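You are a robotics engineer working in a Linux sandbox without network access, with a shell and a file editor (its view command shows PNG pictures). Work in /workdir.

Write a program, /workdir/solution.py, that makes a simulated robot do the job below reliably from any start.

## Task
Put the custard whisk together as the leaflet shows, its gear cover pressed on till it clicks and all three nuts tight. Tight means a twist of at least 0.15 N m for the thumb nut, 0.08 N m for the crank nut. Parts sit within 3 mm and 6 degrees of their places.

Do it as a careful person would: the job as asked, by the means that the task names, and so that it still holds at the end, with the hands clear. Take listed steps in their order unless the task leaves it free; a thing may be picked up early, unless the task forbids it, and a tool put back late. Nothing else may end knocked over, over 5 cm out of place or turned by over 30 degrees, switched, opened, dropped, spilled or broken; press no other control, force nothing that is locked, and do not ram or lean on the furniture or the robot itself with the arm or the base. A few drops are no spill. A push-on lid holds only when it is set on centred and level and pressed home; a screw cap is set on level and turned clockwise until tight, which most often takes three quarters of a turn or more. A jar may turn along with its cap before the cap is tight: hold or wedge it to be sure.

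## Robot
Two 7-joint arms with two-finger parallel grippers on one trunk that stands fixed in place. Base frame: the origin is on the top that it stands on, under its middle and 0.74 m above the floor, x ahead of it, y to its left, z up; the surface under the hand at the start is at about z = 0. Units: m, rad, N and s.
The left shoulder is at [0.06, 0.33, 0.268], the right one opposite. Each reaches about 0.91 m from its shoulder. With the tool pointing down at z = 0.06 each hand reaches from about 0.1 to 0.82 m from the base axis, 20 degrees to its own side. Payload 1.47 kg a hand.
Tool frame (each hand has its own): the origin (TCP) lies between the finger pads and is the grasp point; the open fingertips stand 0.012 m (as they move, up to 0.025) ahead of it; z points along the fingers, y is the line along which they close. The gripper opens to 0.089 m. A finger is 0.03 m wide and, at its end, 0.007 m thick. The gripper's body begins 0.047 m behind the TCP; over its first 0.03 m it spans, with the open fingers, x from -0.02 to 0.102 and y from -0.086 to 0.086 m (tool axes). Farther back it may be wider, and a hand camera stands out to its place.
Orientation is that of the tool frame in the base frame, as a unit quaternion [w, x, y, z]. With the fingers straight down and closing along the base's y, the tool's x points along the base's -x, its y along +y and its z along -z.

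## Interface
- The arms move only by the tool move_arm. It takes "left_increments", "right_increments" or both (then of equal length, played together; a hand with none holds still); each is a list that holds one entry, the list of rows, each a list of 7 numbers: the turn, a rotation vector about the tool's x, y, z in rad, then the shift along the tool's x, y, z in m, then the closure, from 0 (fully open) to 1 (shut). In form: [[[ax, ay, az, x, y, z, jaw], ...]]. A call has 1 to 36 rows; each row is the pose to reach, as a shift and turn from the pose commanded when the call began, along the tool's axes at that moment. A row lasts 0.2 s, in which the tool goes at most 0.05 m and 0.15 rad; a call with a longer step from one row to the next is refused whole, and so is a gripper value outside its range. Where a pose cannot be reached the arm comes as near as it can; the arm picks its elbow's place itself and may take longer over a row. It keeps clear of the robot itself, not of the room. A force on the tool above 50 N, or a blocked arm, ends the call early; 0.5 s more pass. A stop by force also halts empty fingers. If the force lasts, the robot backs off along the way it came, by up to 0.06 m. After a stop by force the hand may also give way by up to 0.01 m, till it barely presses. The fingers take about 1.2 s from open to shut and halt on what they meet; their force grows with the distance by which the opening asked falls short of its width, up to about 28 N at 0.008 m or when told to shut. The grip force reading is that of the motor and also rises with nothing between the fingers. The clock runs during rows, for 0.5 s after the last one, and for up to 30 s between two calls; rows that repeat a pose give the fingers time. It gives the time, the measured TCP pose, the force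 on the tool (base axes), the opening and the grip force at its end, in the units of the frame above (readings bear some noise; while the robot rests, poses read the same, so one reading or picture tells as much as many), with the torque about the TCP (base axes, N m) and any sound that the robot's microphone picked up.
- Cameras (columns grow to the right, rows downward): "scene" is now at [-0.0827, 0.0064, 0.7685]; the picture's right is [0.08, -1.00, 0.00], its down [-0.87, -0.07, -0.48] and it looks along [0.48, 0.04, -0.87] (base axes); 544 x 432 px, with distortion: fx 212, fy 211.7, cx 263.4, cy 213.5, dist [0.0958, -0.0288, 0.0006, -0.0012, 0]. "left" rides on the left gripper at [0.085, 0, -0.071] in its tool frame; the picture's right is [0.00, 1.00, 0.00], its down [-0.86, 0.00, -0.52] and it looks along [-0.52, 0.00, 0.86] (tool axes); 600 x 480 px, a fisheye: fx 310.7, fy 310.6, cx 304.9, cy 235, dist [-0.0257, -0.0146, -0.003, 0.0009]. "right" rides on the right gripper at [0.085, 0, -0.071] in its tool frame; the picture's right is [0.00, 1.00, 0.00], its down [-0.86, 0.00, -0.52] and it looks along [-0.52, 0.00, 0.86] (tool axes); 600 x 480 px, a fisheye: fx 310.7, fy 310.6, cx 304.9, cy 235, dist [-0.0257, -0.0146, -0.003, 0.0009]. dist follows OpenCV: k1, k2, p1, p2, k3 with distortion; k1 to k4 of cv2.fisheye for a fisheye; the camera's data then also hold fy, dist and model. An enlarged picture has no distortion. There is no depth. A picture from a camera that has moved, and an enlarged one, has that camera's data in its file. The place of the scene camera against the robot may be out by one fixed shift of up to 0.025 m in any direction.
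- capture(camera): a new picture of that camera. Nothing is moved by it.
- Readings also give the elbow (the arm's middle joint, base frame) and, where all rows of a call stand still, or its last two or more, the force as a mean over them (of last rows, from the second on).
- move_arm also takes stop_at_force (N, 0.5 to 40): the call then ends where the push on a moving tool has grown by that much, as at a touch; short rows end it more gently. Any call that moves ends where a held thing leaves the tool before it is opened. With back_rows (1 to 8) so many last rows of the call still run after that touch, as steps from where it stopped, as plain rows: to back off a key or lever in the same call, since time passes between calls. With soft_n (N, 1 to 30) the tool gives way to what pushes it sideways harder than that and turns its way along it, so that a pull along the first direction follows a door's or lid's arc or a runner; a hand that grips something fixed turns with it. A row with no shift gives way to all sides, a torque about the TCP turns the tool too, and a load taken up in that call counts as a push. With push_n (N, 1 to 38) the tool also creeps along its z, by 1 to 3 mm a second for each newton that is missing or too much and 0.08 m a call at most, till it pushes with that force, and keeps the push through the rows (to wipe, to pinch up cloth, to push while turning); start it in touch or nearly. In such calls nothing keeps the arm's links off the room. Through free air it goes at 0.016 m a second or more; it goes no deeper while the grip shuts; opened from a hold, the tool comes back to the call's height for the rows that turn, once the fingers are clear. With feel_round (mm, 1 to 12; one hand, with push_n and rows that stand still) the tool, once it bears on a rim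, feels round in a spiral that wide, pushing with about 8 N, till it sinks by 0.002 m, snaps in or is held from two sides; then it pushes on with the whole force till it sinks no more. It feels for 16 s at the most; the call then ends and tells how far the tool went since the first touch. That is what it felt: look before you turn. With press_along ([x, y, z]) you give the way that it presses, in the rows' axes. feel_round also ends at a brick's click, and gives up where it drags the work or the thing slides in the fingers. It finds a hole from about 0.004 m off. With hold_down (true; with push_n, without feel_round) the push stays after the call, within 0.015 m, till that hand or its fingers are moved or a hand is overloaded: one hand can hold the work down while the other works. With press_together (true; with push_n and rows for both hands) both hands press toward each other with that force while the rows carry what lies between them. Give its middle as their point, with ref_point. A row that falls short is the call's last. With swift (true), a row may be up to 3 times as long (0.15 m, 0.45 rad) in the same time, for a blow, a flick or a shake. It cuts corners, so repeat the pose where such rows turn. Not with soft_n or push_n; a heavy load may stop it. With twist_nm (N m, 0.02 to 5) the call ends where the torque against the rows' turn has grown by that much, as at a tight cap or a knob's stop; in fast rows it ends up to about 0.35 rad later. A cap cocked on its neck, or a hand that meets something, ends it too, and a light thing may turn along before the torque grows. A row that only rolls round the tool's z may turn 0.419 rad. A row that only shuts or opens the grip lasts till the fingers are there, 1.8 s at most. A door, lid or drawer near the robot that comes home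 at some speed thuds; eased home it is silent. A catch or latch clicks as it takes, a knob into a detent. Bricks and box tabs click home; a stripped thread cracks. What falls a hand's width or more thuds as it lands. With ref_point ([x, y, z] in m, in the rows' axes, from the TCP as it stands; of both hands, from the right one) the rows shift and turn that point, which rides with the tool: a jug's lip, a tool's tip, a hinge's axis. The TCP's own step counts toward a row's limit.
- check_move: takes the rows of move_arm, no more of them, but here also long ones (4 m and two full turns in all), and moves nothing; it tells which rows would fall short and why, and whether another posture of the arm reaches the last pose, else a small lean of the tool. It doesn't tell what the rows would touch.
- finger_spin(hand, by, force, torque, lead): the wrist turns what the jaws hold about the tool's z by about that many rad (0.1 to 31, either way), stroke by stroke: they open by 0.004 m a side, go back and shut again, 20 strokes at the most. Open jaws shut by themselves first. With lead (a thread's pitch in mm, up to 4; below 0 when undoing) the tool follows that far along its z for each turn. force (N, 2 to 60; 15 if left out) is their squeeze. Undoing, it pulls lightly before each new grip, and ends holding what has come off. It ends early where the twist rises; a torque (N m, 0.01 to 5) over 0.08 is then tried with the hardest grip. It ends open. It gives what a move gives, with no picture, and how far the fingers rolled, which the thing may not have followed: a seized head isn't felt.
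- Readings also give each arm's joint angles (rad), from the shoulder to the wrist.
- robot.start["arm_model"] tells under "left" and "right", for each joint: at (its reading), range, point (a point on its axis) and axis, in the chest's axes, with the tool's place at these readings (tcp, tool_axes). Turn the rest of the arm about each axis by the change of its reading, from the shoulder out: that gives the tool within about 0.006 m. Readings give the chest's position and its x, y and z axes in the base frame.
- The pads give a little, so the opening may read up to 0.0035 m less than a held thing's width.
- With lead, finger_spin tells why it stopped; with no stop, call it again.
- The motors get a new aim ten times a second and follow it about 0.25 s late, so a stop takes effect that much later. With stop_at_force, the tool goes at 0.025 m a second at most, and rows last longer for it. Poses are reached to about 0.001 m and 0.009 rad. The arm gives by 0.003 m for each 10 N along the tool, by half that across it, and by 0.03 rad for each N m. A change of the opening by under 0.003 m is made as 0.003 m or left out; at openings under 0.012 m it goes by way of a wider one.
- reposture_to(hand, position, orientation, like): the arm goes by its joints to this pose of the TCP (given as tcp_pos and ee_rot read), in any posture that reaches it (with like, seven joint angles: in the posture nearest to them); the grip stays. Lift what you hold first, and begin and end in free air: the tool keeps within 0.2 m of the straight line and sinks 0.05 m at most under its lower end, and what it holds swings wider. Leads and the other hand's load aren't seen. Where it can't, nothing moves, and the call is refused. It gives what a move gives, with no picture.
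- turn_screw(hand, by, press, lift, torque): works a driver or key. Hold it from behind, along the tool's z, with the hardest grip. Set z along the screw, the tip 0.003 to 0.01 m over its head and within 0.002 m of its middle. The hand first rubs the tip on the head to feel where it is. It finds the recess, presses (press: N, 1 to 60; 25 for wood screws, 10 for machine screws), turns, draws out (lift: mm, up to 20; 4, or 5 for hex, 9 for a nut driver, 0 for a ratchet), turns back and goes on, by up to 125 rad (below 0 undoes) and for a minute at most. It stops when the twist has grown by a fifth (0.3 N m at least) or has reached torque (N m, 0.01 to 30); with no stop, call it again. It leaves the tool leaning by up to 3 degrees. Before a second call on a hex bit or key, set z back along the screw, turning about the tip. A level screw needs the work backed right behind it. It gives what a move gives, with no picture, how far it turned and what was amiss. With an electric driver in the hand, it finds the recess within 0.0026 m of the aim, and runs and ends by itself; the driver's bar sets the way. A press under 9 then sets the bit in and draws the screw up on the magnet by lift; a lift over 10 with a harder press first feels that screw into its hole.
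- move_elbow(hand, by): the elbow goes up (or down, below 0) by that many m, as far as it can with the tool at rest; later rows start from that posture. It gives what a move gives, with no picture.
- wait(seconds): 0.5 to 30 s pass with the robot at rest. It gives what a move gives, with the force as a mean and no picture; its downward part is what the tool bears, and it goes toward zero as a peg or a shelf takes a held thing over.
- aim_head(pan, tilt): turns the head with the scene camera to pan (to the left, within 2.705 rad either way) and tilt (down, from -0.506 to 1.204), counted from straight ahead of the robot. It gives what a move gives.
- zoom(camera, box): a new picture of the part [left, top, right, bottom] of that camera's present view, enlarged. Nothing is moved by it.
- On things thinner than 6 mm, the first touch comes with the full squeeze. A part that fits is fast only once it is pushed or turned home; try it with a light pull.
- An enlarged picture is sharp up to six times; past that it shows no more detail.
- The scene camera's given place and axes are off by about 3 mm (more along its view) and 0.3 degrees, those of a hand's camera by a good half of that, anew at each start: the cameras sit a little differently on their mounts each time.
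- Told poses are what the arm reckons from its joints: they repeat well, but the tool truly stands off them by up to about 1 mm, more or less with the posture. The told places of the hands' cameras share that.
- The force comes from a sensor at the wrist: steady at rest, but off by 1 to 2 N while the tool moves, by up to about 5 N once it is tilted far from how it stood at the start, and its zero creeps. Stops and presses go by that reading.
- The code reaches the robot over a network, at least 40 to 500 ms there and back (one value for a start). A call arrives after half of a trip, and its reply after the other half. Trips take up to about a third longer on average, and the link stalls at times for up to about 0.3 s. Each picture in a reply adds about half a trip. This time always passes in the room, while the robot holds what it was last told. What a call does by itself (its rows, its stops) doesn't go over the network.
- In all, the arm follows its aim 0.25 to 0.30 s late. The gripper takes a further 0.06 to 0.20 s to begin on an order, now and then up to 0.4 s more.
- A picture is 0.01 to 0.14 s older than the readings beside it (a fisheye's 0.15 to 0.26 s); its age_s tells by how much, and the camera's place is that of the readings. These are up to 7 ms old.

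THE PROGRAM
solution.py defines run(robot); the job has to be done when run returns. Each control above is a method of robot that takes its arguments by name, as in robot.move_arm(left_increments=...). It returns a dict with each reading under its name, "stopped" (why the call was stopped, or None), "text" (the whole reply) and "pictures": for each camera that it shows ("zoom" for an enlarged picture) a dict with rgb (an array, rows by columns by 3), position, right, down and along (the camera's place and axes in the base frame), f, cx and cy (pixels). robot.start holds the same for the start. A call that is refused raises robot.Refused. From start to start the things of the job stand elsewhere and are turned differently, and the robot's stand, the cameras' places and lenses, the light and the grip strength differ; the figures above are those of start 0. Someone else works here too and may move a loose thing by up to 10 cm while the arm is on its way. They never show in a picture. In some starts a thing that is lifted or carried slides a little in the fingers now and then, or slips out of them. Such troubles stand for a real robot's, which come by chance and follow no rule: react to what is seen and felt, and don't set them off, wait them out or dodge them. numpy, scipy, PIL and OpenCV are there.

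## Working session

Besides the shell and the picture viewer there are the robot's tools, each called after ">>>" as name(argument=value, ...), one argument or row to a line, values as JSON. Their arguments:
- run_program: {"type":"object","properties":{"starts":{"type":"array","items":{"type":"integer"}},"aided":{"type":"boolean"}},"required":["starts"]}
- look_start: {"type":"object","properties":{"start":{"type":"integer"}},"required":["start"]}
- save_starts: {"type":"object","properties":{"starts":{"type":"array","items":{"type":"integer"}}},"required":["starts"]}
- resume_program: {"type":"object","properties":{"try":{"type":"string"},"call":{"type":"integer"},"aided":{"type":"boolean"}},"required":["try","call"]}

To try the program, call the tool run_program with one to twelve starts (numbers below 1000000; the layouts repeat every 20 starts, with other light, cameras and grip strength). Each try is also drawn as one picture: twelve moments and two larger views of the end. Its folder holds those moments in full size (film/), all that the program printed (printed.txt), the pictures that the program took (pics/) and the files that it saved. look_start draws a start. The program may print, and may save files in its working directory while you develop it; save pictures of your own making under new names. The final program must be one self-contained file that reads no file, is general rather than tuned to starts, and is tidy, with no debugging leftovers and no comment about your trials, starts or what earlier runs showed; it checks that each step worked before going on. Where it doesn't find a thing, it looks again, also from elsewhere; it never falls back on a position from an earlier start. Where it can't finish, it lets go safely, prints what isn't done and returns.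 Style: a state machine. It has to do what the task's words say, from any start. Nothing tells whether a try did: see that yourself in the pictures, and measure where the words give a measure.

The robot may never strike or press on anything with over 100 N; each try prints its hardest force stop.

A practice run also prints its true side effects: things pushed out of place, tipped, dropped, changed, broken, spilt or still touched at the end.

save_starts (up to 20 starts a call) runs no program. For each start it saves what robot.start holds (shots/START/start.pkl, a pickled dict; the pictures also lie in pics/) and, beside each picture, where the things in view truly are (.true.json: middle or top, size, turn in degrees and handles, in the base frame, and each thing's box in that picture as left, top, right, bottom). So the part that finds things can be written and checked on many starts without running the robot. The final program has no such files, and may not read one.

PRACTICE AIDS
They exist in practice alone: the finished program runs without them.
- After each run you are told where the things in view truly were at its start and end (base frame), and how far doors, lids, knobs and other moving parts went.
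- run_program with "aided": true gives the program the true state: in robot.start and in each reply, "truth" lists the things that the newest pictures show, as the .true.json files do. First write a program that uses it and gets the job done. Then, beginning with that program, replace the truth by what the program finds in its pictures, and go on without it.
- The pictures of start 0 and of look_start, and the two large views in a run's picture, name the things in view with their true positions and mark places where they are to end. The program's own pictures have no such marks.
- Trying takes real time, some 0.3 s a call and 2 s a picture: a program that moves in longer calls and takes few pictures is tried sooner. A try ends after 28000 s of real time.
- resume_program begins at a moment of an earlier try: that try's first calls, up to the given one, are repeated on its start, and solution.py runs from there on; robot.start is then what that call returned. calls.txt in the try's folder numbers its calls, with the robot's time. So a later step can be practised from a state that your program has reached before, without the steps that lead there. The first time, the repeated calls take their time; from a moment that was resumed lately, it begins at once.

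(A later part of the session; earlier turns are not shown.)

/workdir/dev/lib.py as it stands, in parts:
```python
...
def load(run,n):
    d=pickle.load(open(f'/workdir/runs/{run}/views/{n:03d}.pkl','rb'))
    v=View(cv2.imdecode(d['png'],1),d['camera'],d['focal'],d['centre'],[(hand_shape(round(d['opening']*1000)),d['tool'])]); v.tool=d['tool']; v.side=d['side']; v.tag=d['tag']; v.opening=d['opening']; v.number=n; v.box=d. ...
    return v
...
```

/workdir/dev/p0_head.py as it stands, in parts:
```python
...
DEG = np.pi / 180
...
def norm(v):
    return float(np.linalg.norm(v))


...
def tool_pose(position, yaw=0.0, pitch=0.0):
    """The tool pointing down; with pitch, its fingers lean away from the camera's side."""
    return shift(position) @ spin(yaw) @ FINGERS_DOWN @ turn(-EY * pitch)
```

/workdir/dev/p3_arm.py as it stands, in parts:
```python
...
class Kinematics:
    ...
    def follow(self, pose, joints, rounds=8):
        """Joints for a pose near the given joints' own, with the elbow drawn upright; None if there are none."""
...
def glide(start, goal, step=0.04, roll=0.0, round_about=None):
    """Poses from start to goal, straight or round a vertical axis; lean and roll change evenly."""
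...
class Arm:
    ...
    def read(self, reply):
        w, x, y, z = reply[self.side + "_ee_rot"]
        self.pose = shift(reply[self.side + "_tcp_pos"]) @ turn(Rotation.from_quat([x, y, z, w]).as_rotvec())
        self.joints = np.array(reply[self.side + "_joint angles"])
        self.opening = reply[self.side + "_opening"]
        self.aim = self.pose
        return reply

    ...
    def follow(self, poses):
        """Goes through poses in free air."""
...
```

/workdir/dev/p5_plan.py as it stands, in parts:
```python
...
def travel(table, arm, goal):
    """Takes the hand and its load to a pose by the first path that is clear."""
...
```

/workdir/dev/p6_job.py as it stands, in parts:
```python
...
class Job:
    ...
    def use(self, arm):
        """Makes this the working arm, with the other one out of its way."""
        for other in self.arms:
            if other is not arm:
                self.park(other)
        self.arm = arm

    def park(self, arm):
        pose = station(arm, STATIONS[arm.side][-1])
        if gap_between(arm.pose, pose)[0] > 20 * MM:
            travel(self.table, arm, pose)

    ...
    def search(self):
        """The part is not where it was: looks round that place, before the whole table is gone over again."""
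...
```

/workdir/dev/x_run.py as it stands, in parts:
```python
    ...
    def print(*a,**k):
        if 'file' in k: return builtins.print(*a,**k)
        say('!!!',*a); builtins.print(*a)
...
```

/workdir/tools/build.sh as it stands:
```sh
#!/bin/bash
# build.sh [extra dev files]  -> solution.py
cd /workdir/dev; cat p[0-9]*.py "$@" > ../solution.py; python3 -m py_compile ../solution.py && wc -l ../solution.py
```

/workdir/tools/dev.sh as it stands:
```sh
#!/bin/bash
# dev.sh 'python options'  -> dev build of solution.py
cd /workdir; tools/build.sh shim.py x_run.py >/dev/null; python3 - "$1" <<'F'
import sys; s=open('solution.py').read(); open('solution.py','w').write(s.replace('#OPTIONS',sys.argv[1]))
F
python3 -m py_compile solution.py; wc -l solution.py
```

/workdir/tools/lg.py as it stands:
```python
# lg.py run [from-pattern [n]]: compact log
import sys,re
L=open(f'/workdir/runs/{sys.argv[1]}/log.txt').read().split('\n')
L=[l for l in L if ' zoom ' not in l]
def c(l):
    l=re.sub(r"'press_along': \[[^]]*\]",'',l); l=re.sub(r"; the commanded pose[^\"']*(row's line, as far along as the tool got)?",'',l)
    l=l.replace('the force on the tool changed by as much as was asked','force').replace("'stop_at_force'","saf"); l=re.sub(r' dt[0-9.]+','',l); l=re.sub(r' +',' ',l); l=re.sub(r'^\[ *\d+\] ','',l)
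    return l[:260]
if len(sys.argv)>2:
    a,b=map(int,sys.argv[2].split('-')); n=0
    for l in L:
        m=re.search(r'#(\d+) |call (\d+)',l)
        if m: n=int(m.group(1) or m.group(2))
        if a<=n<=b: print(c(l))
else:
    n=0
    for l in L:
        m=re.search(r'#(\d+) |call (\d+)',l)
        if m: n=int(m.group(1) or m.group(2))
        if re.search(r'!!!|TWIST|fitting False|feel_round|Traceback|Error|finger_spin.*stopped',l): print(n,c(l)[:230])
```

```bash
cd /workdir; python3 tools/lg.py 013_start39 292-304 | cut -c1-330; echo; python3 tools/lg.py 013_start39 74-90; echo;  python3 tools/lg.py 013_start28 23-73
```

```text
#292 R 1 [ 446.2 -355.8 36.8] F [-0.4 -0.3 0.7] M [ 0.03 0. -0.01] op24.4 q7 0.12 
#293 R 7 [ 446.2 -355.4 81.8] F [-0.1 0. -0.4] M [-0.02 0.04 -0.01] op24.4 q7 0.05 
== carry crank call 293
#294 R 15 [396.9 11.8 198.5] F [-0.1 0. 0. ] M [-0.02 0.02 0. ] op24.4 q7 -0.16 
held crank [0.58] [396.8 11.7 172.6] t0.6 y79.2
grip change 1 [-0.23 -0.02 -0.35] [-0.08 0.38 0.31]
whisk [0.59] [396.7 12.2 1.6] t0.4 y79.2
== align crank call 295
#296 R 2 [396.9 12.8 183.7] F [ 0.1 -0.3 -0.1] M [ 0.01 0.05 -0.02] op24.4 q7 -0.15 
held crank [0.58] [396.5 12.4 158. ] t0.7 y79.1
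grip change 1 [-0.21 -0.06 -0.47] [0. 0.34 0.29]
whisk [0.58] [396.5 11.9 1.3] t0.6 y79.4
peg large gear [0.12] [397.4 11.4 96.7] t0.6 y34.3
off by 2.05 mm 0.54 deg [ 0.78 -1.51 1.15]
== insert crank call 297
#298 R 2 [397.3 12.3 173.5] F [-0.2 -0.3 0.1] M [ 0.04 0. -0.01] op24.4 q7 -0.14 
#299 R 2 [398.3 11.6 173.1] F [-0.4 -0.1 0.1] M [ 0. -0.01 -0.02] op24.4 q7 -0.15 
#300 R 20 {saf: 7} [397.9 11.7 145.8] F [-0.7 -1.6 1.8] M [ 0.04 -0.02 -0.01] op24.4 q7 -0.13 ["stopped in row 18 (right hand): force's line, as far along as the tool got"]
height 0.3 lateral [0.22 0.41]
== square_up crank call 300
== release crank call 300
#301 R 1 [398. 11.8 145.8] F [-0.3 0. 0.6] M [ 0. -0.03 -0.01] op33.6 q7 -0.12 
#302 R 7 [398. 11.1 205.9] F [-0.5 0.2 0.4] M [-0.05 -0.05 -0.03] op33.6 q7 -0.17 
== check crank call 302
whisk [0.47] [396.4 11.6 1. ] t0.6 y79.5
seated crank [0.65] [397.4 10.8 120.4] t2.2 y79.5
sits [ 0.2 -0. 0.9] t2.5 y0.0
== choose crank call 303
== look crank nut call 303
!!! crank nut: the right arm has no clear way
== recover crank nut call 303
#304 wait {'seconds': 1} []
== choose crank nut call 304
== look crank nut call 304
!!! crank nut: the right arm has no clear way
== recover crank nut call 304

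#74 L 19 [225.4 110.3 71.3] F [-0.3 0.4 -0.2] M [ 0. -0.06 0.02] op8.1 q7 0.85 
held beater [0.48] [223.9 107.6 56.7] t90.0 y-126.7
grip change 1 [-1.9 0.03 1.46] [-1.14 -0.09 0.85]
#76 L 3 [227. 111.9 38.7] F [ 0. 0.6 -0.3] M [-0.02 -0.01 0.01] op8.1 q7 0.71 
#77 L 11 {saf: 5} [227.6 112.1 32.2] F [0.2 0.3 0.6] M [-0.06 -0.01 0.03] op8.1 q7 0.67 ["stopped in row 9 (left hand): force's line, as far along as the tool got"]
#78 L 1 [227.6 112. 32.2] F [-0.2 0.2 0.1] M [-0.02 -0.02 0.01] op16.8 q7 0.70 
#79 L 7 [242.1 137.8 84.6] F [-0.2 0.1 0.1] M [ 0. -0.01 0. ] op16.8 q7 0.85 
== choose beater call 79
== look beater call 79
#80 L 20 [313.2 512. 271.7] F [-0.3 0.1 0.2] M [ 0. -0.03 0.01] op16.8 q7 -1.45 
#81 L 6 [330.3 600.1 300. ] F [-0.3 0.1 0.1] M [ 0. -0.04 0. ] op16.8 q7 -2.04 
!!! beater: the right arm has no clear way
== recover beater call 81
#82 wait {'seconds': 1} []
== choose beater call 82
== look beater call 82
#83 L 18 [200.1 45.7 126.3] F [-0.1 0.2 0. ] M [ 0. -0.01 -0.01] op88.8 q7 -0.50 
look beater [0.43] [226.9 110.3 17.9] t91.8 y-121.1
== plan beater call 84
plan left fitting True cost 0.22 open 26 pitch -70 [181.6 34.3 30.4] t158.2 y59.2
== pick beater call 84
#85 L 6 [174.6 22.2 66.3] F [0. 0.2 0.1] M [ 0. 0.01 -0.01] op25.5 q7 -0.47 
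pick beater [0.47 0.41] [226.6 110.3 18. ] t92.1 y-120.9
moved 0.5 mm 0.4 deg
#87 L 3 [177.8 27.5 49.7] F [-0.3 0.2 0.2] M [-0.02 -0.03 -0.01] op25.5 q7 -0.43 
#88 L 9 {saf: 6} [181.3 34.6 29.1] F [-0.2 0.2 0.1] M [-0.01 -0.01 -0.01] op25.5 q7 -0.36 
#89 L 1 [181.3 34.4 29.1] F [-0.1 0.1 0.1] M [-0.01 -0.02 -0.01] op8.1 q7 -0.36 
#90 L 7 [181.4 35.1 74.8] F [-0.2 0.3 -0.5] M [-0.04 -0.02 -0.01] op8.1 q7 -0.53 
== carry beater call 90

#23 L 13 [418.2 272.2 136.3] F [-0.1 -0.1 0.1] M [ 0.01 -0.02 0. ] op88.8 q7 -1.15 
look beater [0.4] [467.4 301.4 22.7] t82.2 y-160.5
== plan beater call 24
plan left fitting True cost 0.26 open 26 pitch 70 [385. 280.1 49.7] t167.8 y-165.5
== pick beater call 24
#25 L 20 [377. 277.6 90.1] F [0.2 0. 0.3] M [0. 0.03 0.01] op25.6 q7 0.56 
pick beater [0.28 0.3 ] [467.2 300. 23.9] t87.6 y-164.9
moved 8.3 mm 6.6 deg
!!! beater: the beater does not lie as it did
== look beater call 26
#27 L 5 [438.2 288.8 139.3] F [0. 0.1 0. ] M [-0.01 0. 0. ] op88.4 q7 0.09 
look beater [0.37] [469.2 298.5 30. ] t91.9 y-173.3
== plan beater call 28
plan left fitting True cost 0.24 open 26 pitch 60 [380. 284.7 39.9] t148.1 y-160.2
== pick beater call 28
#30 L 8 [360.1 277.7 74.4] F [ 0.2 -0.1 0.1] M [0.02 0.04 0.02] op26.0 q7 1.96 
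pick beater [0.44 0.35] [467.7 298.5 27. ] t91.1 y-171.9
moved 2.1 mm 1.5 deg
#32 L 3 [368.7 281.4 57.3] F [ 0.1 -0.1 0.1] M [0.02 0.02 0.02] op26.0 q7 2.20 
#33 L 9 {saf: 6} [379.2 284.8 39.5] F [-1.4 -0.5 3.1] M [0. 0.1 0.02] op26.0 q7 2.41 
#34 L 1 [379. 285.6 39.3] F [-2.1 2.3 4.6] M [0.08 0.09 0. ] op8.1 q7 2.41 
#35 L 7 [378.1 285.3 83.5] F [ 0.4 0. -0.7] M [0.01 0.06 0.01] op8.1 q7 1.83 
== carry beater call 35
#37 L 20 [416.8 80.5 311.9] F [ 0.2 0. -0.4] M [-0.02 0.03 0.01] op8.1 q7 -0.33 
#38 L 7 [423.5 51.4 204.7] F [ 0.3 0.2 -0.5] M [-0.02 0.04 0.03] op8.1 q7 -0.45 
held beater [0.57] [421. 64.2 113.4] t0.3 y101.1
grip change 1 [ 1.25 -0.1 0.53] [0.4 0.41 0.22]
whisk [0.55] [413.8 98.8 0. ] t0.3 y101.4
== align beater call 39
#40 L 4 [423.6 49.3 125.6] F [ 0.4 0. -0.5] M [-0.02 0.05 0.04] op8.1 q7 -0.38 
held beater [0.19] [420.5 64. 34.9] t0.8 y100.5
grip change 28 [-0.18 0.01 1.88] [0.86 0.98 0.51]
whisk [0.51] [414. 98.3 -0.1] t0.1 y101.3
off by 3.87 mm 1.11 deg [ 1.46 -3.53 -0.61]
#42 L 2 [424.5 44.9 124.8] F [ 0.3 -0.1 -0.4] M [-0.01 0.05 0.02] op8.1 q7 -0.38 
held beater [0.23] [420.9 60.7 34.3] t0.2 y101.4
grip change 28 [-0.14 -0.24 1.72] [1.13 0.92 0.44]
whisk [0.54] [413.5 98.3 0. ] t0.2 y101.4
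off by 1.06 mm 0.29 deg [0.5 0.93 0.09]
== insert beater call 43
#44 L 2 [424.9 45.2 121.5] F [ 0.2 0.2 -0.5] M [-0.02 0.04 0.02] op8.1 q7 -0.38 
#45 L 2 [425. 45.3 121.4] F [ 0.3 0.2 -0.6] M [-0.02 0.05 0.03] op8.1 q7 -0.38 
#46 L 16 {saf: 7} [425. 46.8 100.8] F [0.2 1.7 1.4] M [0.13 0.06 0.03] op8.1 q7 -0.37 ["stopped in row 14 (left hand): force's line, as far along as the tool got"]
height -0.1 lateral [-0. 0.97]
== square_up beater call 46
== release beater call 46
#47 L 1 [425.3 45.9 100.8] F [ 0.2 0.1 -0.1] M [0. 0.04 0.02] op16.8 q7 -0.37 
#48 L 7 [436.1 -5. 128.9] F [0.4 0.3 0.1] M [-0.04 0.05 0.05] op16.8 q7 -0.61 
== check beater call 48
whisk [0.53] [413.7 97.9 0.1] t0.1 y101.6
seated beater [0.25] [421.1 61.3 10.1] t0.2 y101.9
sits [ 0.2 0.1 -0.5] t0.1 y0.3
== choose beater call 49
== look beater call 49
#50 L 20 [434.5 -4.8 149.9] F [0.2 0. 0.1] M [-0.03 0.04 0.01] op83.6 q7 -0.67 ['left hand out of reach, approached as far as the arm can: row 2 (row 2: the arm is stretched; short by 0.022 m and 0.0 rad)']
!!! beater: the left arm did not get where it was sent (None)
== recover beater call 50
#51 wait {'seconds': 1} []
#52 L 7 {saf: 20} [434.5 -4.1 149.3] F [0.4 0. 0. ] M [-0.01 0.05 0.03] op88.8 q7 -0.67 ['left hand out of reach, approached as far as the arm can: row 1 (row 1: the arm is stretched; short by 0.006 m and 0.0 rad)']
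== choose beater call 52
== look beater call 52
#53 L 13 [433.3 -3.7 170.5] F [ 0.3 -0.2 0. ] M [0. 0.04 0.02] op88.8 q7 -0.70 ['left hand out of reach, approached as far as the arm can: row 2 (row 2: the arm is stretched; short by 0.021 m and 0.0 rad)']
!!! beater: the left arm did not get where it was sent (None)
== recover beater call 53
#54 wait {'seconds': 1} []
#55 L 7 {saf: 20} [433.3 -3.6 171.5] F [0.3 0. 0. ] M [-0.01 0.04 0.02] op88.8 q7 -0.70 ['left hand out of reach, approached as far as the arm can: row 1 (row 1: the arm is stretched; short by 0.006 m and 0.0 rad)']
== choose beater call 55
== look beater call 55
#56 L 20 [400.1 332.9 132.7] F [0. 0.1 0.1] M [-0.02 -0.01 0.01] op88.8 q7 -0.35 
#57 L 1 [399.9 332.8 133. ] F [-0.1 0.2 0.2] M [-0.04 -0.01 0. ] op88.8 q7 -0.35 
look beater [0.41] [441.1 355.1 28.5] t92.1 y-166.2
== plan beater call 58
plan left fitting False cost 0.70 open 26 pitch 90 [358.7 343.8 44.6] t177.9 y-172.2
== pick beater call 58
#59 L 15 [357.5 343.8 84.5] F [0.3 0.1 0.2] M [0. 0.04 0.01] op25.6 q7 0.70 
pick beater [0.33 0.4 ] [441. 356.2 27.7] t91.4 y-166.2
moved 0.7 mm 0.7 deg
#61 L 3 [358.8 343.9 66.7] F [0.3 0.3 0.2] M [-0.04 0.04 0.01] op25.6 q7 0.70 
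#62 L 9 {saf: 6} [358.8 344.6 44.5] F [0.3 0.1 0.2] M [-0.01 0.04 0.01] op25.6 q7 0.68 
#63 L 1 [358.8 344.6 44.5] F [0.3 0.1 0.1] M [-0.02 0.05 0.01] op8.1 q7 0.68 
#64 L 7 [358.9 344.5 89.9] F [ 0.3 0. -0.3] M [0. 0.05 0. ] op8.1 q7 0.67 
== put_down beater call 64
#65 L 20 [160.6 598.7 75.7] F [ 0.1 -0.1 -0.3] M [0.03 0.01 0. ] op8.1 q7 -1.82 
#66 L 1 [159.6 599. 75.4] F [ 0.3 0.1 -0.2] M [0. 0.04 0. ] op8.1 q7 -1.81 
held beater [0.31] [159.6 516.6 56.1] t89.9 y95.6
grip change 28 [-0.04 -0.05 0.07] [ 0.84 0.03 -0.07]
#68 L 3 [160.4 597.6 43.8] F [ 0.2 0. -0.3] M [0.02 0.03 0.01] op8.1 q7 -1.82 
#69 L 12 {saf: 5} [159.9 599.1 34.8] F [-0.1 0.7 3.4] M [-0.05 0.08 -0.03] op8.1 q7 -1.83 
#70 L 1 [160. 598.9 33.8] F [0.2 0.1 0.1] M [-0.01 0.02 0.01] op16.8 q7 -1.83 
#71 L 7 [160. 598.3 93.9] F [ 0.3 -0.1 0. ] M [0.01 0.04 0. ] op16.8 q7 -1.81 
== choose beater call 71
== look beater call 71
!!! beater: the left arm has no clear way
== recover beater call 71
#72 wait {'seconds': 1} []
#73 L 7 {saf: 20} [159.8 599.2 133.2] F [ 0.2 0.1 -0.2] M [-0.02 0.02 0. ] op88.8 q7 -1.80 
== choose beater call 73
== look beater call 73
!!! beater: the left arm has no clear way
== recover beater call 73
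!!! dev stop
```

```bash
cd /workdir; python3 tools/lg.py 013_start24 155-217
```

```text
#155 L 1 [388.9 18.3 121.1] F [ 0.2 -0.2 0.1] M [ 0.03 0.01 -0.03] op33.6 q7 -0.81 
#156 L 7 [388.5 17.6 181.6] F [-0.2 0. -0.4] M [ 0.01 -0.04 -0.04] op33.6 q7 -0.85 
== check thumb nut call 156
whisk [0.52] [408.7 103.8 0.7] t0.2 y76.9
seated thumb nut [0.37] [388. 16.4 93.8] t0.8 y99.8
sits [-1.2 1.2 1.8] t0.9 y-0.7
== choose thumb nut call 157
== look thumb nut call 157
#158 L 13 [492. 340.8 97.4] F [ 0.3 -0.1 -0.2] M [ 0.02 0.03 -0.02] op88.7 q7 -2.46 
look thumb nut [0.28] [506.1 349. -2.1] t5.7 y3.8
== plan thumb nut call 159
plan left fitting True cost 0.51 open 43 pitch -0 [505.4 348.6 26.6] t180.0 y44.7
== pick thumb nut call 159
#160 L 20 [498.4 344.9 151.4] F [-0.6 -0.1 -0.2] M [ 0.02 -0.1 -0.04] op42.9 q7 -0.28 
#161 L 20 [505.3 348.5 150.5] F [ 0.1 -0.3 -0.3] M [ 0.05 0.01 -0.04] op42.9 q7 2.20 
#162 L 5 [505.4 348.9 67. ] F [ 0.2 0. -0.3] M [ 0. 0.02 -0.03] op42.9 q7 2.31 
pick thumb nut [0.31 0.26] [505.8 349.6 -2.6] t0.4 y3.4
moved 1.1 mm 0.4 deg
#164 L 3 [506. 349.1 48.6] F [-0.1 0. 0.1] M [ 0. -0.02 -0.03] op42.9 q7 2.31 
#165 L 9 {saf: 6} [505.8 350. 26.2] F [-0.1 0.1 0.1] M [-0.01 -0.02 -0.03] op42.9 q7 2.31 
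#166 L 1 [505.7 350. 26.1] F [0. 0. 0.4] M [-0.01 -0.01 -0.03] op24.9 q7 2.31 
#167 L 7 [505.8 349.8 71.1] F [-0.2 -0.2 0. ] M [ 0.03 -0.03 -0.03] op24.9 q7 2.31 
== carry thumb nut call 167
#168 L 12 [429.5 188.4 181.8] F [ 0.1 -0.4 -0.4] M [ 0.07 0. -0.03] op24.9 q7 1.88 
held thumb nut [0.28] [429.3 188.5 154.7] t3.9 y-43.0
grip change 28 [ 0.04 0.08 -1.62] [-0.3 -4.12 -0.08]
whisk [0.56] [407.5 103.5 1.1] t0.2 y76.9
== align thumb nut call 169
#170 L 3 [427.7 187. 146. ] F [-0.1 -0.2 -0.1] M [ 0.04 -0.02 -0.03] op24.9 q7 1.98 
held thumb nut [0.29] [427.6 185.1 122.6] t34.0 y-43.6
grip change 28 [-3.51 -0.03 -5.45] [ 0.01 -38.05 0.6 ]
whisk [0.55] [407.6 103.3 0.1] t0.4 y77.0
off by 12.18 mm 34.01 deg [ 0.33 -9.6 -7.49]
!!! thumb nut: it cannot be mounted as it is held
== recover thumb nut call 171
#172 wait {'seconds': 1} []
#173 L 7 {saf: 20} [428.4 187.5 186.4] F [ 0.1 0.2 -0.5] M [-0.02 0. -0.03] op24.9 q7 1.96 
== put_down thumb nut call 173
#174 L 20 [412.7 282.6 163.8] F [-0.1 0.2 0.2] M [-0.01 -0.02 -0.03] op24.9 q7 -0.89 
#175 L 14 [403.9 332.5 77.3] F [-0.2 0. -0.2] M [ 0.01 -0.04 -0.02] op24.9 q7 -2.54 
held thumb nut [0.3] [401.2 327.6 54.5] t15.8 y107.7
grip change 28 [-3.47 -0.07 -5.47] [ -0.09 -37.97 1.06]
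#177 L 3 [404.1 332.7 46.5] F [-0.4 -0.4 -0.2] M [ 0.06 -0.08 -0.03] op24.9 q7 -2.63 
#178 L 11 {saf: 5} [404.3 332.9 39.7] F [-0.4 0.1 1. ] M [ 0.03 -0.05 -0.02] op24.9 q7 -2.65 ["stopped in row 10 (left hand): force's line, as far along as the tool got"]
#179 L 1 [404.3 332.9 39.6] F [-0.3 -0.2 0.2] M [ 0.04 -0.06 -0.02] op33.9 q7 -2.65 
#180 L 7 [415.6 352.6 95.3] F [-0.4 -0.4 -0.2] M [ 0.07 -0.07 -0.03] op33.9 q7 -2.56 
== choose thumb nut call 180
== look thumb nut call 180
#181 L 7 [400.4 309.4 116.7] F [-0.5 -0.1 -0.5] M [ 0.03 -0.08 -0.05] op88.7 q7 -1.20 
look thumb nut [0.54] [399.4 322.1 31.2] t179.4 y-122.8
== plan thumb nut call 182
plan left fitting False cost 0.51 open 43 pitch -170 [402.6 322.1 38.4] t170.0 y179.0
== pick thumb nut call 182
#183 L 19 [409.1 322. 77.9] F [-0.7 -0.2 -0.1] M [ 0.04 -0.12 -0.04] op42.3 q7 0.00 
pick thumb nut [0.51 0.5 ] [400.4 322.9 31.1] t179.5 y-74.9
moved 1.2 mm 1.2 deg
#185 L 3 [407. 322.8 60.3] F [-0.1 -0.1 0.3] M [ 0.03 -0.03 -0.03] op42.3 q7 -0.02 
#186 L 9 {saf: 6} [403.6 322.7 37.7] F [-0.4 -0.1 0.2] M [ 0.02 -0.07 -0.04] op42.3 q7 -0.02 
#187 L 1 [403.7 322.7 37.8] F [-0.2 0. 0.5] M [ 0.01 -0.05 -0.03] op24.9 q7 -0.02 
#188 L 7 [402.9 322.4 83.7] F [-0.3 -0.4 -0.1] M [ 0.07 -0.05 -0.05] op24.9 q7 -0.01 
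== put_down thumb nut call 188
#189 L 20 [399.7 340.8 99. ] F [ 0.3 -0.5 -0.5] M [ 0.01 -0.01 -0.06] op24.9 q7 -2.82 
#190 L 2 [399.9 340.8 74.2] F [ 0.1 -0.4 -0.4] M [-0.01 -0.01 -0.03] op24.9 q7 -2.88 
held thumb nut [0.49] [399.9 333.3 68.4] t107.0 y-92.6
grip change 1 [0.07 0. 1.68] [-0.22 -1.01 -0.37]
#192 L 3 [400.1 342.5 42.6] F [ 0.1 -0.5 0.2] M [ 0.08 -0.01 -0.05] op24.9 q7 -2.95 
#193 L 12 {saf: 5} [399.9 342.7 34.6] F [-0.3 -0.3 0.4] M [-0.02 -0.05 0.02] op24.9 q7 -2.96 ["stopped in row 12 (left hand): force's line, as far along as the tool got"]
#194 L 1 [399.8 342.7 34.5] F [-0.5 -0.2 -0.2] M [-0.01 -0.05 0.05] op33.6 q7 -2.96 
#195 L 7 [399.8 397.5 59.9] F [-0.3 -0.5 0.3] M [ 0.08 -0.04 0.02] op33.6 q7 -2.94 
== choose thumb nut call 195
== look thumb nut call 195
#196 L 17 [407.7 312.5 117.5] F [-0.1 -0.3 0.3] M [ 0.04 -0.02 -0.03] op88.7 q7 -0.80 
look thumb nut [0.47] [401.4 336.6 24.6] t90.5 y-97.0
== plan thumb nut call 197
plan left fitting False cost 1.89 open 43 pitch 50 [400.2 312.4 39.7] t139.5 y-92.7
== pick thumb nut call 197
#198 L 20 [400.4 290.4 152.1] F [ 0.4 -0.1 -0.3] M [0.03 0.05 0. ] op43.2 q7 1.94 
#199 L 7 [398.3 285.8 70.3] F [ 0. -0.3 -0.2] M [ 0.06 -0.01 -0.03] op43.2 q7 2.60 
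pick thumb nut [0.52 0.44] [401.2 337.3 24.9] t90.3 y-103.9
moved 2.1 mm 7.3 deg
#201 L 3 [405.9 293.5 62.5] F [-6. -4.6 16.6] M [-1.41 -0.43 -0.71] op43.2 q7 2.45 
#202 L 2 [406.5 300.5 61.4] F [-4.3 1.1 26.6] M [-2.53 -0.6 -0.54] op43.2 q7 2.46 
#203 L 10 {saf: 6} [407.6 302. 61.7] F [-2.8 0.7 6.9] M [-0.64 -0.24 -0.27] op43.2 q7 2.44 ["stopped in row 3 (left hand): force's line, as far along as the tool got"]
!!! thumb nut: the hand met something on its way down
== recover thumb nut call 203
#204 wait {'seconds': 1} []
#205 L 7 {saf: 20} [409.5 277.6 91.2] F [-0.5 0.1 -0.4] M [ 0.05 -0.04 -0.07] op43.2 q7 2.42 
== choose thumb nut call 205
== look thumb nut call 205
#206 L 14 [409. 342.4 115.6] F [-0.1 0.2 0.1] M [-0.03 -0.02 -0.03] op88.4 q7 0.82 
look thumb nut [0.5] [401. 338.4 24.1] t90.4 y-105.6
== plan thumb nut call 207
plan left fitting False cost 1.53 open 43 pitch 50 [400.1 313.5 40. ] t139.6 y-92.2
== pick thumb nut call 207
#208 L 14 [399.3 287. 70.4] F [ 0. 0.1 -0.2] M [ 0.01 0. -0.03] op42.9 q7 2.62 
pick thumb nut [0.4 0.12] [401.4 337.3 27.1] t94.3 y-105.0
moved 2.5 mm 4.0 deg
#210 L 3 [403.3 289.1 65.8] F [-5.7 -3.3 23.2] M [-2.07 -0.15 -0.6 ] op42.9 q7 2.66 
!!! thumb nut: the left arm did not get where it was sent (None)
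== recover thumb nut call 210
#211 wait {'seconds': 1} []
#212 L 7 {saf: 20} [397.5 268.5 85.9] F [ 0. 0.1 -0.2] M [ 0.04 0. -0.04] op42.9 q7 2.66 
== choose thumb nut call 212
== look thumb nut call 212
#213 L 17 [387.5 336.2 117.3] F [0.6 0. 0. ] M [ 0. 0.08 -0.04] op88.7 q7 2.42 
look thumb nut [0.5] [400.1 338.4 23.7] t89.9 y-97.7
== plan thumb nut call 214
plan left fitting False cost 1.32 open 43 pitch 50 [399.2 313.7 39.8] t140.1 y-92.0
== pick thumb nut call 214
#215 L 17 [398.2 287.7 70.2] F [ 0. -0.2 -0.6] M [ 0.09 0. -0.03] op43.2 q7 2.60 
pick thumb nut [0.47 0.43] [400.8 338. 23.1] t91.2 y-107.0
moved 3.3 mm 9.0 deg
#217 L 3 [407.1 293.2 62.7] F [-7.6 -2.4 21.9] M [-2. -0.53 -0.85] op43.2 q7 2.45 
!!! thumb nut: the left arm did not get where it was sent (None)
== recover thumb nut call 217
!!! dev stop
```

```bash
cd /workdir; cat dev/exp_arm.py | head -60; python3 - <<'E'
import pickle,numpy as np
np.set_printoptions(precision=3,suppress=True,linewidth=170)
st=pickle.load(open('shots/0/start.pkl','rb'))
for s in ('left','right'):
    m=st['arm_model'][s]; print(s); 
    for k in ('at','range','point','axis','tcp'): print(k,np.array(m[k]).tolist())
E
grep -h "check " runs/01[0-3]*/log.txt | grep '#' | cut -c1-420 | head -12; sed -n '/^def hand_boxes/,/^def finger_outline/p' dev/p1b_parts.py
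```

```text
import time,pickle
np.set_printoptions(precision=2,suppress=True,linewidth=170)
class XArm:
    def __init__(s,robot,side,log):
        s.robot=robot; s.side=side; s.K=Kinematics(robot.start,side); s.read(robot.start); s.jaw=0.0 if s.opening>0.085 else 1.0; s.log=log; s.aim=s.pose
    def read(s,r):
        w,x,y,z=r[s.side+'_ee_rot']; s.pose=np.eye(4); s.pose[:3,:3]=Rotation.from_quat([x,y,z,w]).as_matrix(); s.pose[:3,3]=r[s.side+'_tcp_pos']
        s.q=np.array(r[s.side+'_joint angles']); s.opening=r[s.side+'_opening']; s.F=np.array(r[s.side+'_ft_force']); s.M=np.array(r[s.side+'_moment']); s.r=r
    def rows(s,poses,base):
        out=[]
        for P in poses:
            D=inverse(base)@P; out.append([*map(float,rotvec_of(D)),*map(float,D[:3,3]),float(s.jaw)])
        return {s.side+'_increments':[out]}
    def extra(s,r):
        return [l for l in r['text'].split('\n') if not l.startswith(('left_','right_','chest','time_s','head')) and 'allow a turn' not in l]
    def run(s,poses,**kw):
        for i in range(0,len(poses),20 if not kw else 36):
            part=poses[i:i+(20 if not kw else 36)]; t=time.time()
            r=s.robot.move_arm(**s.rows(part,s.aim),**kw); s.read(r); s.aim=part[-1]
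            print(s.side,len(part),'dt%.1f'%(time.time()-t),'p',s.pose[:3,3]*1000,'err',(s.pose[:3,3]-s.aim[:3,3])*1000,rotvec_of(s.pose@s.aim.T)/DEG,'F',s.F,'M',s.M,'op',s.opening,'q',s.q,s.extra(r))
            if r['stopped'] or 'push_n' in kw: s.aim=s.pose; return r
            if gap_between(s.pose,s.aim)[0]>0.012: raise Trouble('short')
        return r
    def go(s,T,step=0.04,hold=0,**kw):
        best=None
        for roll in (0,2*np.pi*0.6,-2*np.pi*0.6):
            path=glide(s.aim,T,step,roll); q=s.q; m=9
            for P in path: q,ok=s.K.follow(P,q); m=min(m,s.K.margin(q) if ok else -1)
            if best is None or m>best[0]: best=(m,path)
            if m>0.03: break
        if best[0]<-0.01: print('unreachable',best[0]); raise Trouble('unreach')
        return s.run(best[1]+[T]*hold,**kw)
    def grip(s,jaw):
        s.jaw=jaw; return s.run([s.aim])
    def zoom(s,P,rad,tag):
        p0=s.robot.start['pictures'][s.side]; T=s.pose; a=np.radians(31.1)
        d=apply(inverse(T),P)-[0.085,0,-0.071]; x,y,z=d[1],d@[-np.cos(a),0,-np.sin(a)],d@[-np.sin(a),0,np.cos(a)]
        r=np.hypot(x,y)+1e-9; th=np.arctan2(r,z); k=p0['dist']; td=th*(1+k[0]*th**2+k[1]*th**4)
        u=np.array([p0['cx']+p0['f']*td*x/r,p0['cy']+p0['f']*td*y/r]); k=rad/norm(d)*p0['f']
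        return s.zbox([int(max(0,u[0]-k)),int(max(0,u[1]-k)),int(min(600,u[0]+k)),int(min(480,u[1]+k))],tag)
    def zbox(s,box,tag):
        z=s.robot.zoom(camera=s.side,box=box)['pictures']['zoom']; s.log.append((tag,s.side,s.pose,dict(z),s.opening)); pickle.dump(s.log,open('log.pkl','wb')); return z
    def travel(s,T,zs=0.2):
        if norm(T[:2,3]-s.aim[:2,3])>0.12 or gap_between(T,s.aim)[1]>0.7:
            if s.aim[2,3]<zs: s.go(placed(s.aim,[*s.aim[:2,3],zs]))
            s.go(placed(T,[*T[:2,3],max(zs,T[2,3])]))
        return s.go(T,hold=1)
    def view(s,P,rad,tag,yaw,pitch,dist,ang):
        T=tool_pose([0,0,0],yaw*DEG,pitch*DEG); a=ang*DEG
        T[:3,3]=np.array(P)-T[:3,:3]@(np.array([0.085,0,-0.071])+dist*np.array([-np.sin(a),0,np.cos(a)]))
        if s.K.margin(s.K.posture(T))<0.08: print('skip',tag,yaw,pitch); return
        s.travel(T); return s.zoom(P,rad,tag)
left
at [0.64071, -0.42691, -0.30281, 2.32775, -0.12985, 1.22627, -2.73161]
range [[-3.05433, 3.05433], [-2.02458, 2.05949], [-3.05433, 3.05433], [-0.05236, 3.15905], [-3.05433, 3.05433], [-1.65806, 3.10669], [-3.05433, 3.05433]]
point [[0.06, 0.33, 0.0], [0.06, 0.33, 0.0], [-0.0372, 0.4025, 0.2667], [0.0087, 0.3878, 0.2875], [0.3324, 0.2588, 0.2441], [0.3324, 0.2588, 0.2441], [0.4021, 0.2286, 0.1471]]
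axis [[0.0, 0.0, -1.0], [0.5978, 0.8017, 0.0], [0.3319, -0.2475, -0.9103], [0.3529, 0.9275, -0.1235], [-0.8638, 0.3737, 0.3379], [0.3965, 0.918, -0.0017], [0.0007, 0.0015, 1.0]]
tcp [0.402, 0.2283, -0.0027]
right
at [0.77266, -0.51505, -0.02932, 2.11551, -0.01431, 1.54078, -2.39267]
range [[-3.05433, 3.05433], [-2.02458, 2.05949], [-3.05433, 3.05433], [-0.05236, 3.15905], [-3.05433, 3.05433], [-1.65806, 3.10669], [-3.05433, 3.05433]]
point [[0.06, -0.33, 0.0], [0.06, -0.33, 0.0], [-0.0433, -0.4307, 0.255], [-0.0096, -0.4, 0.2809], [0.2439, -0.1665, 0.3481], [0.2439, -0.1665, 0.3481], [0.2997, -0.1148, 0.2511]]
axis [[0.0, 0.0, 1.0], [-0.6981, 0.716, 0.0], [-0.3527, -0.3438, 0.8703], [-0.6795, 0.7335, 0.0144], [0.733, 0.6796, -0.0298], [-0.6799, 0.7333, 0.0001], [0.0001, 0.0002, -1.0]]
tcp [0.2997, -0.1147, 0.1013]
[ 186] #42 check left hand would fall short: row 14, 15, 16, 17, 18 (row 14: joint 2, 7 at its end (1 is at the shoulder); short by 0.002 m and 0.96 rad; another posture of the arm reaches the last pose)
[ 190] #43 check left hand would fall short: row 14, 15, 16, 17, 18 (row 14: joint 2, 7 at its end (1 is at the shoulder); short by 0.001 m and 0.96 rad; another posture of the arm reaches the last pose)
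[ 195] #44 check left hand would fall short: row 15, 16, 17, 18, 19 (row 15: the arm would meet the robot's body; short by 0.001 m and 0.925 rad; another posture of the arm reaches the last pose)
[ 199] #45 check left hand would fall short: row 15, 16, 17, 18, 19 (row 15: the arm would meet the robot's body; short by 0.0 m and 0.908 rad; another posture of the arm reaches the last pose)
def hand_boxes(opening):
    """The hand at an opening (mm) as boxes in the tool's frame: x0, x1, y0, y1, z0, z1 in mm."""
    y, z = opening / 2, tip_reach(opening * MM) / MM
    finger = [(-15, 15, y, y + 8.5, z - 14, z), (-15, 15, y, y + 13, z - 38, z - 14),
              (-17, 17, y + 2, y + 24, z - 51, z - 38), (-20, 20, y + 4, y + 36, z - 75, z - 51)]
    other = [(x0, x1, -y1, -y0, z0, z1) for x0, x1, y0, y1, z0, z1 in finger]
    body = [(-21, 21, -62, 62, -77, -47), (-40, 40, -66, 66, -150, -77), (40, 104, -46, 46, -150, -52),
            (-46, 46, -46, 46, -260, -150)]
    return np.array(finger + other + body, float)


@lru_cache(None)
def hand_points(opening):
    low, high = hand_boxes(opening)[:, None, ::2], hand_boxes(opening)[:, None, 1::2]
    return (low + (high - low) * np.array(list(itertools.product((0, 0.5, 1), repeat=3)))).reshape(-1, 3) * MM


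@lru_cache(None)
def hand_shape(opening):
    return Shape([block(*(box + [-1, 1, -1, 1, -1, 1])) for box in hand_boxes(opening)[:10]], spacing=100)


def finger_outline():
```

```bash
cd /workdir; cat > /tmp/opt.py <<'E'
def EXP(job):
    rng=np.random.default_rng(1); out=[]
    for arm in job.arms: job.park(arm)
    for arm in job.arms:
        other=[a for a in job.arms if a is not arm][0]; sg=1 if arm.side=='left' else -1
        job.use(arm); travel(job.table,arm,tool_pose([0.36,sg*0.2,0.25],np.pi+0*sg))
        for n in range(450):
            while True:
                p=np.array([rng.uniform(0.03,0.6),sg*rng.uniform(-0.35,0.66),rng.uniform(0.03,0.28)])
                goal=tool_pose(p,rng.uniform(-np.pi,np.pi),rng.choice([0,0,10,-10,30,-30,50,-50,70,-70])*DEG)
                if norm((p-arm.kinematics.shoulder)[:2])>0.72: continue
                best=None
                for roll in (0,3.8,-3.8):
                    path=glide(arm.pose,goal,0.02,roll); q=arm.joints; m=0; 
                    for P in path[::3]:
                        q2=arm.kinematics.follow(P,q)
                        if q2 is None: break
                        q=q2; m=max(m,abs(q[6]))
                    if m<2.9: best=path; break
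                if best: break
            rows=best[::-(len(best)//36+1)][::-1]
            try: text=job.robot.r.check_move(**arm.rows(rows))['text']
            except job.robot.Refused as e: text='refused '+str(e)
            out.append(dict(side=arm.side,joints=arm.joints,other=other.joints,rows=rows,text=text))
        pickle.dump((out,{k:v for k,v in job.robot.start.items() if k!='pictures'}),open('checks.pkl','wb'))
E
tools/dev.sh "$(cat /tmp/opt.py)"
```

```text
2099 solution.py
```

>>> run_program(
  starts=[3],
)

```text
start 3: the program ran to its end; ended at 252 s after 905 calls; force stops 0; side effects: none; picture: runs/014_start3/film.png
truly, at the start (base frame, m): whisk jar middle [0.331, 0.096, 0.053], turned 120.0 degrees; whisk bridge middle [0.29, 0.558, 0.031], turned -178.0 degrees; beater middle [0.483, 0.229, 0.051], turned 100.0 degrees; small gear middle [0.384, -0.405, 0.006], turned -12.0 degrees; beater middle [0.421, 0.346, 0.025], turned 179.0 degrees; small gear middle [0.354, -0.148, 0.016], turned -96.0 degrees; large gear middle [0.363, -0.248, 0.028], turned 65.0 degrees; crank middle [0.243, -0.08, 0.03], turned 44.0 degrees; thumb nut middle [0.36, 0.485, 0.019], turned 45.0 degrees; thumb nut middle [0.346, 0.291, 0.019], turned -87.0 degrees; gear cover middle [0.449, -0.117, 0.023], turned -84.0 degrees; crank nut middle [0.48, -0.224, 0.018], turned -125.0 degrees; whisk leaflet middle [0.621, 0.121, 0.133], turned -91.0 degrees; gear board middle [0.368, -0.175, 0.005], turned -90.0 degrees; beater board middle [0.368, 0.375, 0.014], turned -90.0 degrees
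truly, at the end (base frame, m): whisk jar middle [0.331, 0.096, 0.053], turned 120.0 degrees; whisk bridge middle [0.29, 0.558, 0.031], turned -178.0 degrees; beater middle [0.483, 0.229, 0.051], turned 100.0 degrees; small gear middle [0.384, -0.405, 0.006], turned -12.0 degrees; beater middle [0.421, 0.346, 0.025], turned 179.0 degrees; small gear middle [0.354, -0.148, 0.016], turned -96.0 degrees; large gear middle [0.363, -0.248, 0.028], turned 65.0 degrees; crank middle [0.243, -0.08, 0.03], turned 44.0 degrees; thumb nut middle [0.36, 0.485, 0.019], turned 45.0 degrees; thumb nut middle [0.346, 0.291, 0.019], turned -87.0 degrees; gear cover middle [0.449, -0.117, 0.023], turned -84.0 degrees; crank nut middle [0.48, -0.224, 0.018], turned -125.0 degrees; gear board middle [0.368, -0.175, 0.005], turned -90.0 degrees; beater board middle [0.368, 0.375, 0.014], turned -90.0 degrees; whisk leaflet middle [0.621, 0.121, 0.133], turned -91.0 degrees
```

```bash
cd /workdir; cat > /tmp/an1.py <<'E'
import re,collections
exec(open('/workdir/dev/lib.py').read())
out,st=pickle.load(open('runs/014_start3/checks.pkl','rb'))
C=collections.Counter()
for o in out:
    m=re.search(r'\(row (\d+): ([^;]*);',o['text'])
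    C[(o['side'],m.group(2) if m else o['text'][:40])]+=1
for k,v in sorted(C.items()): print(v,k)
print(out[0]['text']); 
for o in out[:12]: print(len(o['rows']),o['text'][:300])
E
python3 /tmp/an1.py
```

```text
362 ('left', 'every row is in reach')
12 ('left', 'joint 2, 4 at its end (1 is at the shoulder)')
2 ('left', 'joint 4 at its end (1 is at the shoulder)')
30 ('left', 'the arm is stretched')
15 ('left', 'the arm would meet the other arm')
29 ('left', "the arm would meet the robot's body")
335 ('right', 'every row is in reach')
8 ('right', 'joint 2, 4 at its end (1 is at the shoulder)')
3 ('right', 'joint 4 at its end (1 is at the shoulder)')
23 ('right', 'the arm is stretched')
34 ('right', 'the arm would meet the other arm')
47 ('right', "the arm would meet the robot's body")
every row is in reach
23 every row is in reach
29 every row is in reach
20 left hand would fall short: row 10, 11, 12, 13, 14, 15, 16, 17, 18, 19, 20 (row 10: the arm would meet the robot's body; short by 0.007 m and 0.035 rad; no clear posture reaches the last pose from here; it does with the tool turned by [-0.105, 0.192, -0.122] rad about the base axes)
33 every row is in reach
18 every row is in reach
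29 every row is in reach
26 every row is in reach
13 every row is in reach
17 left hand would fall short: row 15, 16, 17 (row 15: the arm would meet the robot's body; short by 0.017 m and 0.035 rad; no clear posture reaches the last pose from here; it does with the tool turned by [0.209, 0.087, -0.122] rad about the base axes)
12 every row is in reach
9 every row is in reach
16 every row is in reach
```

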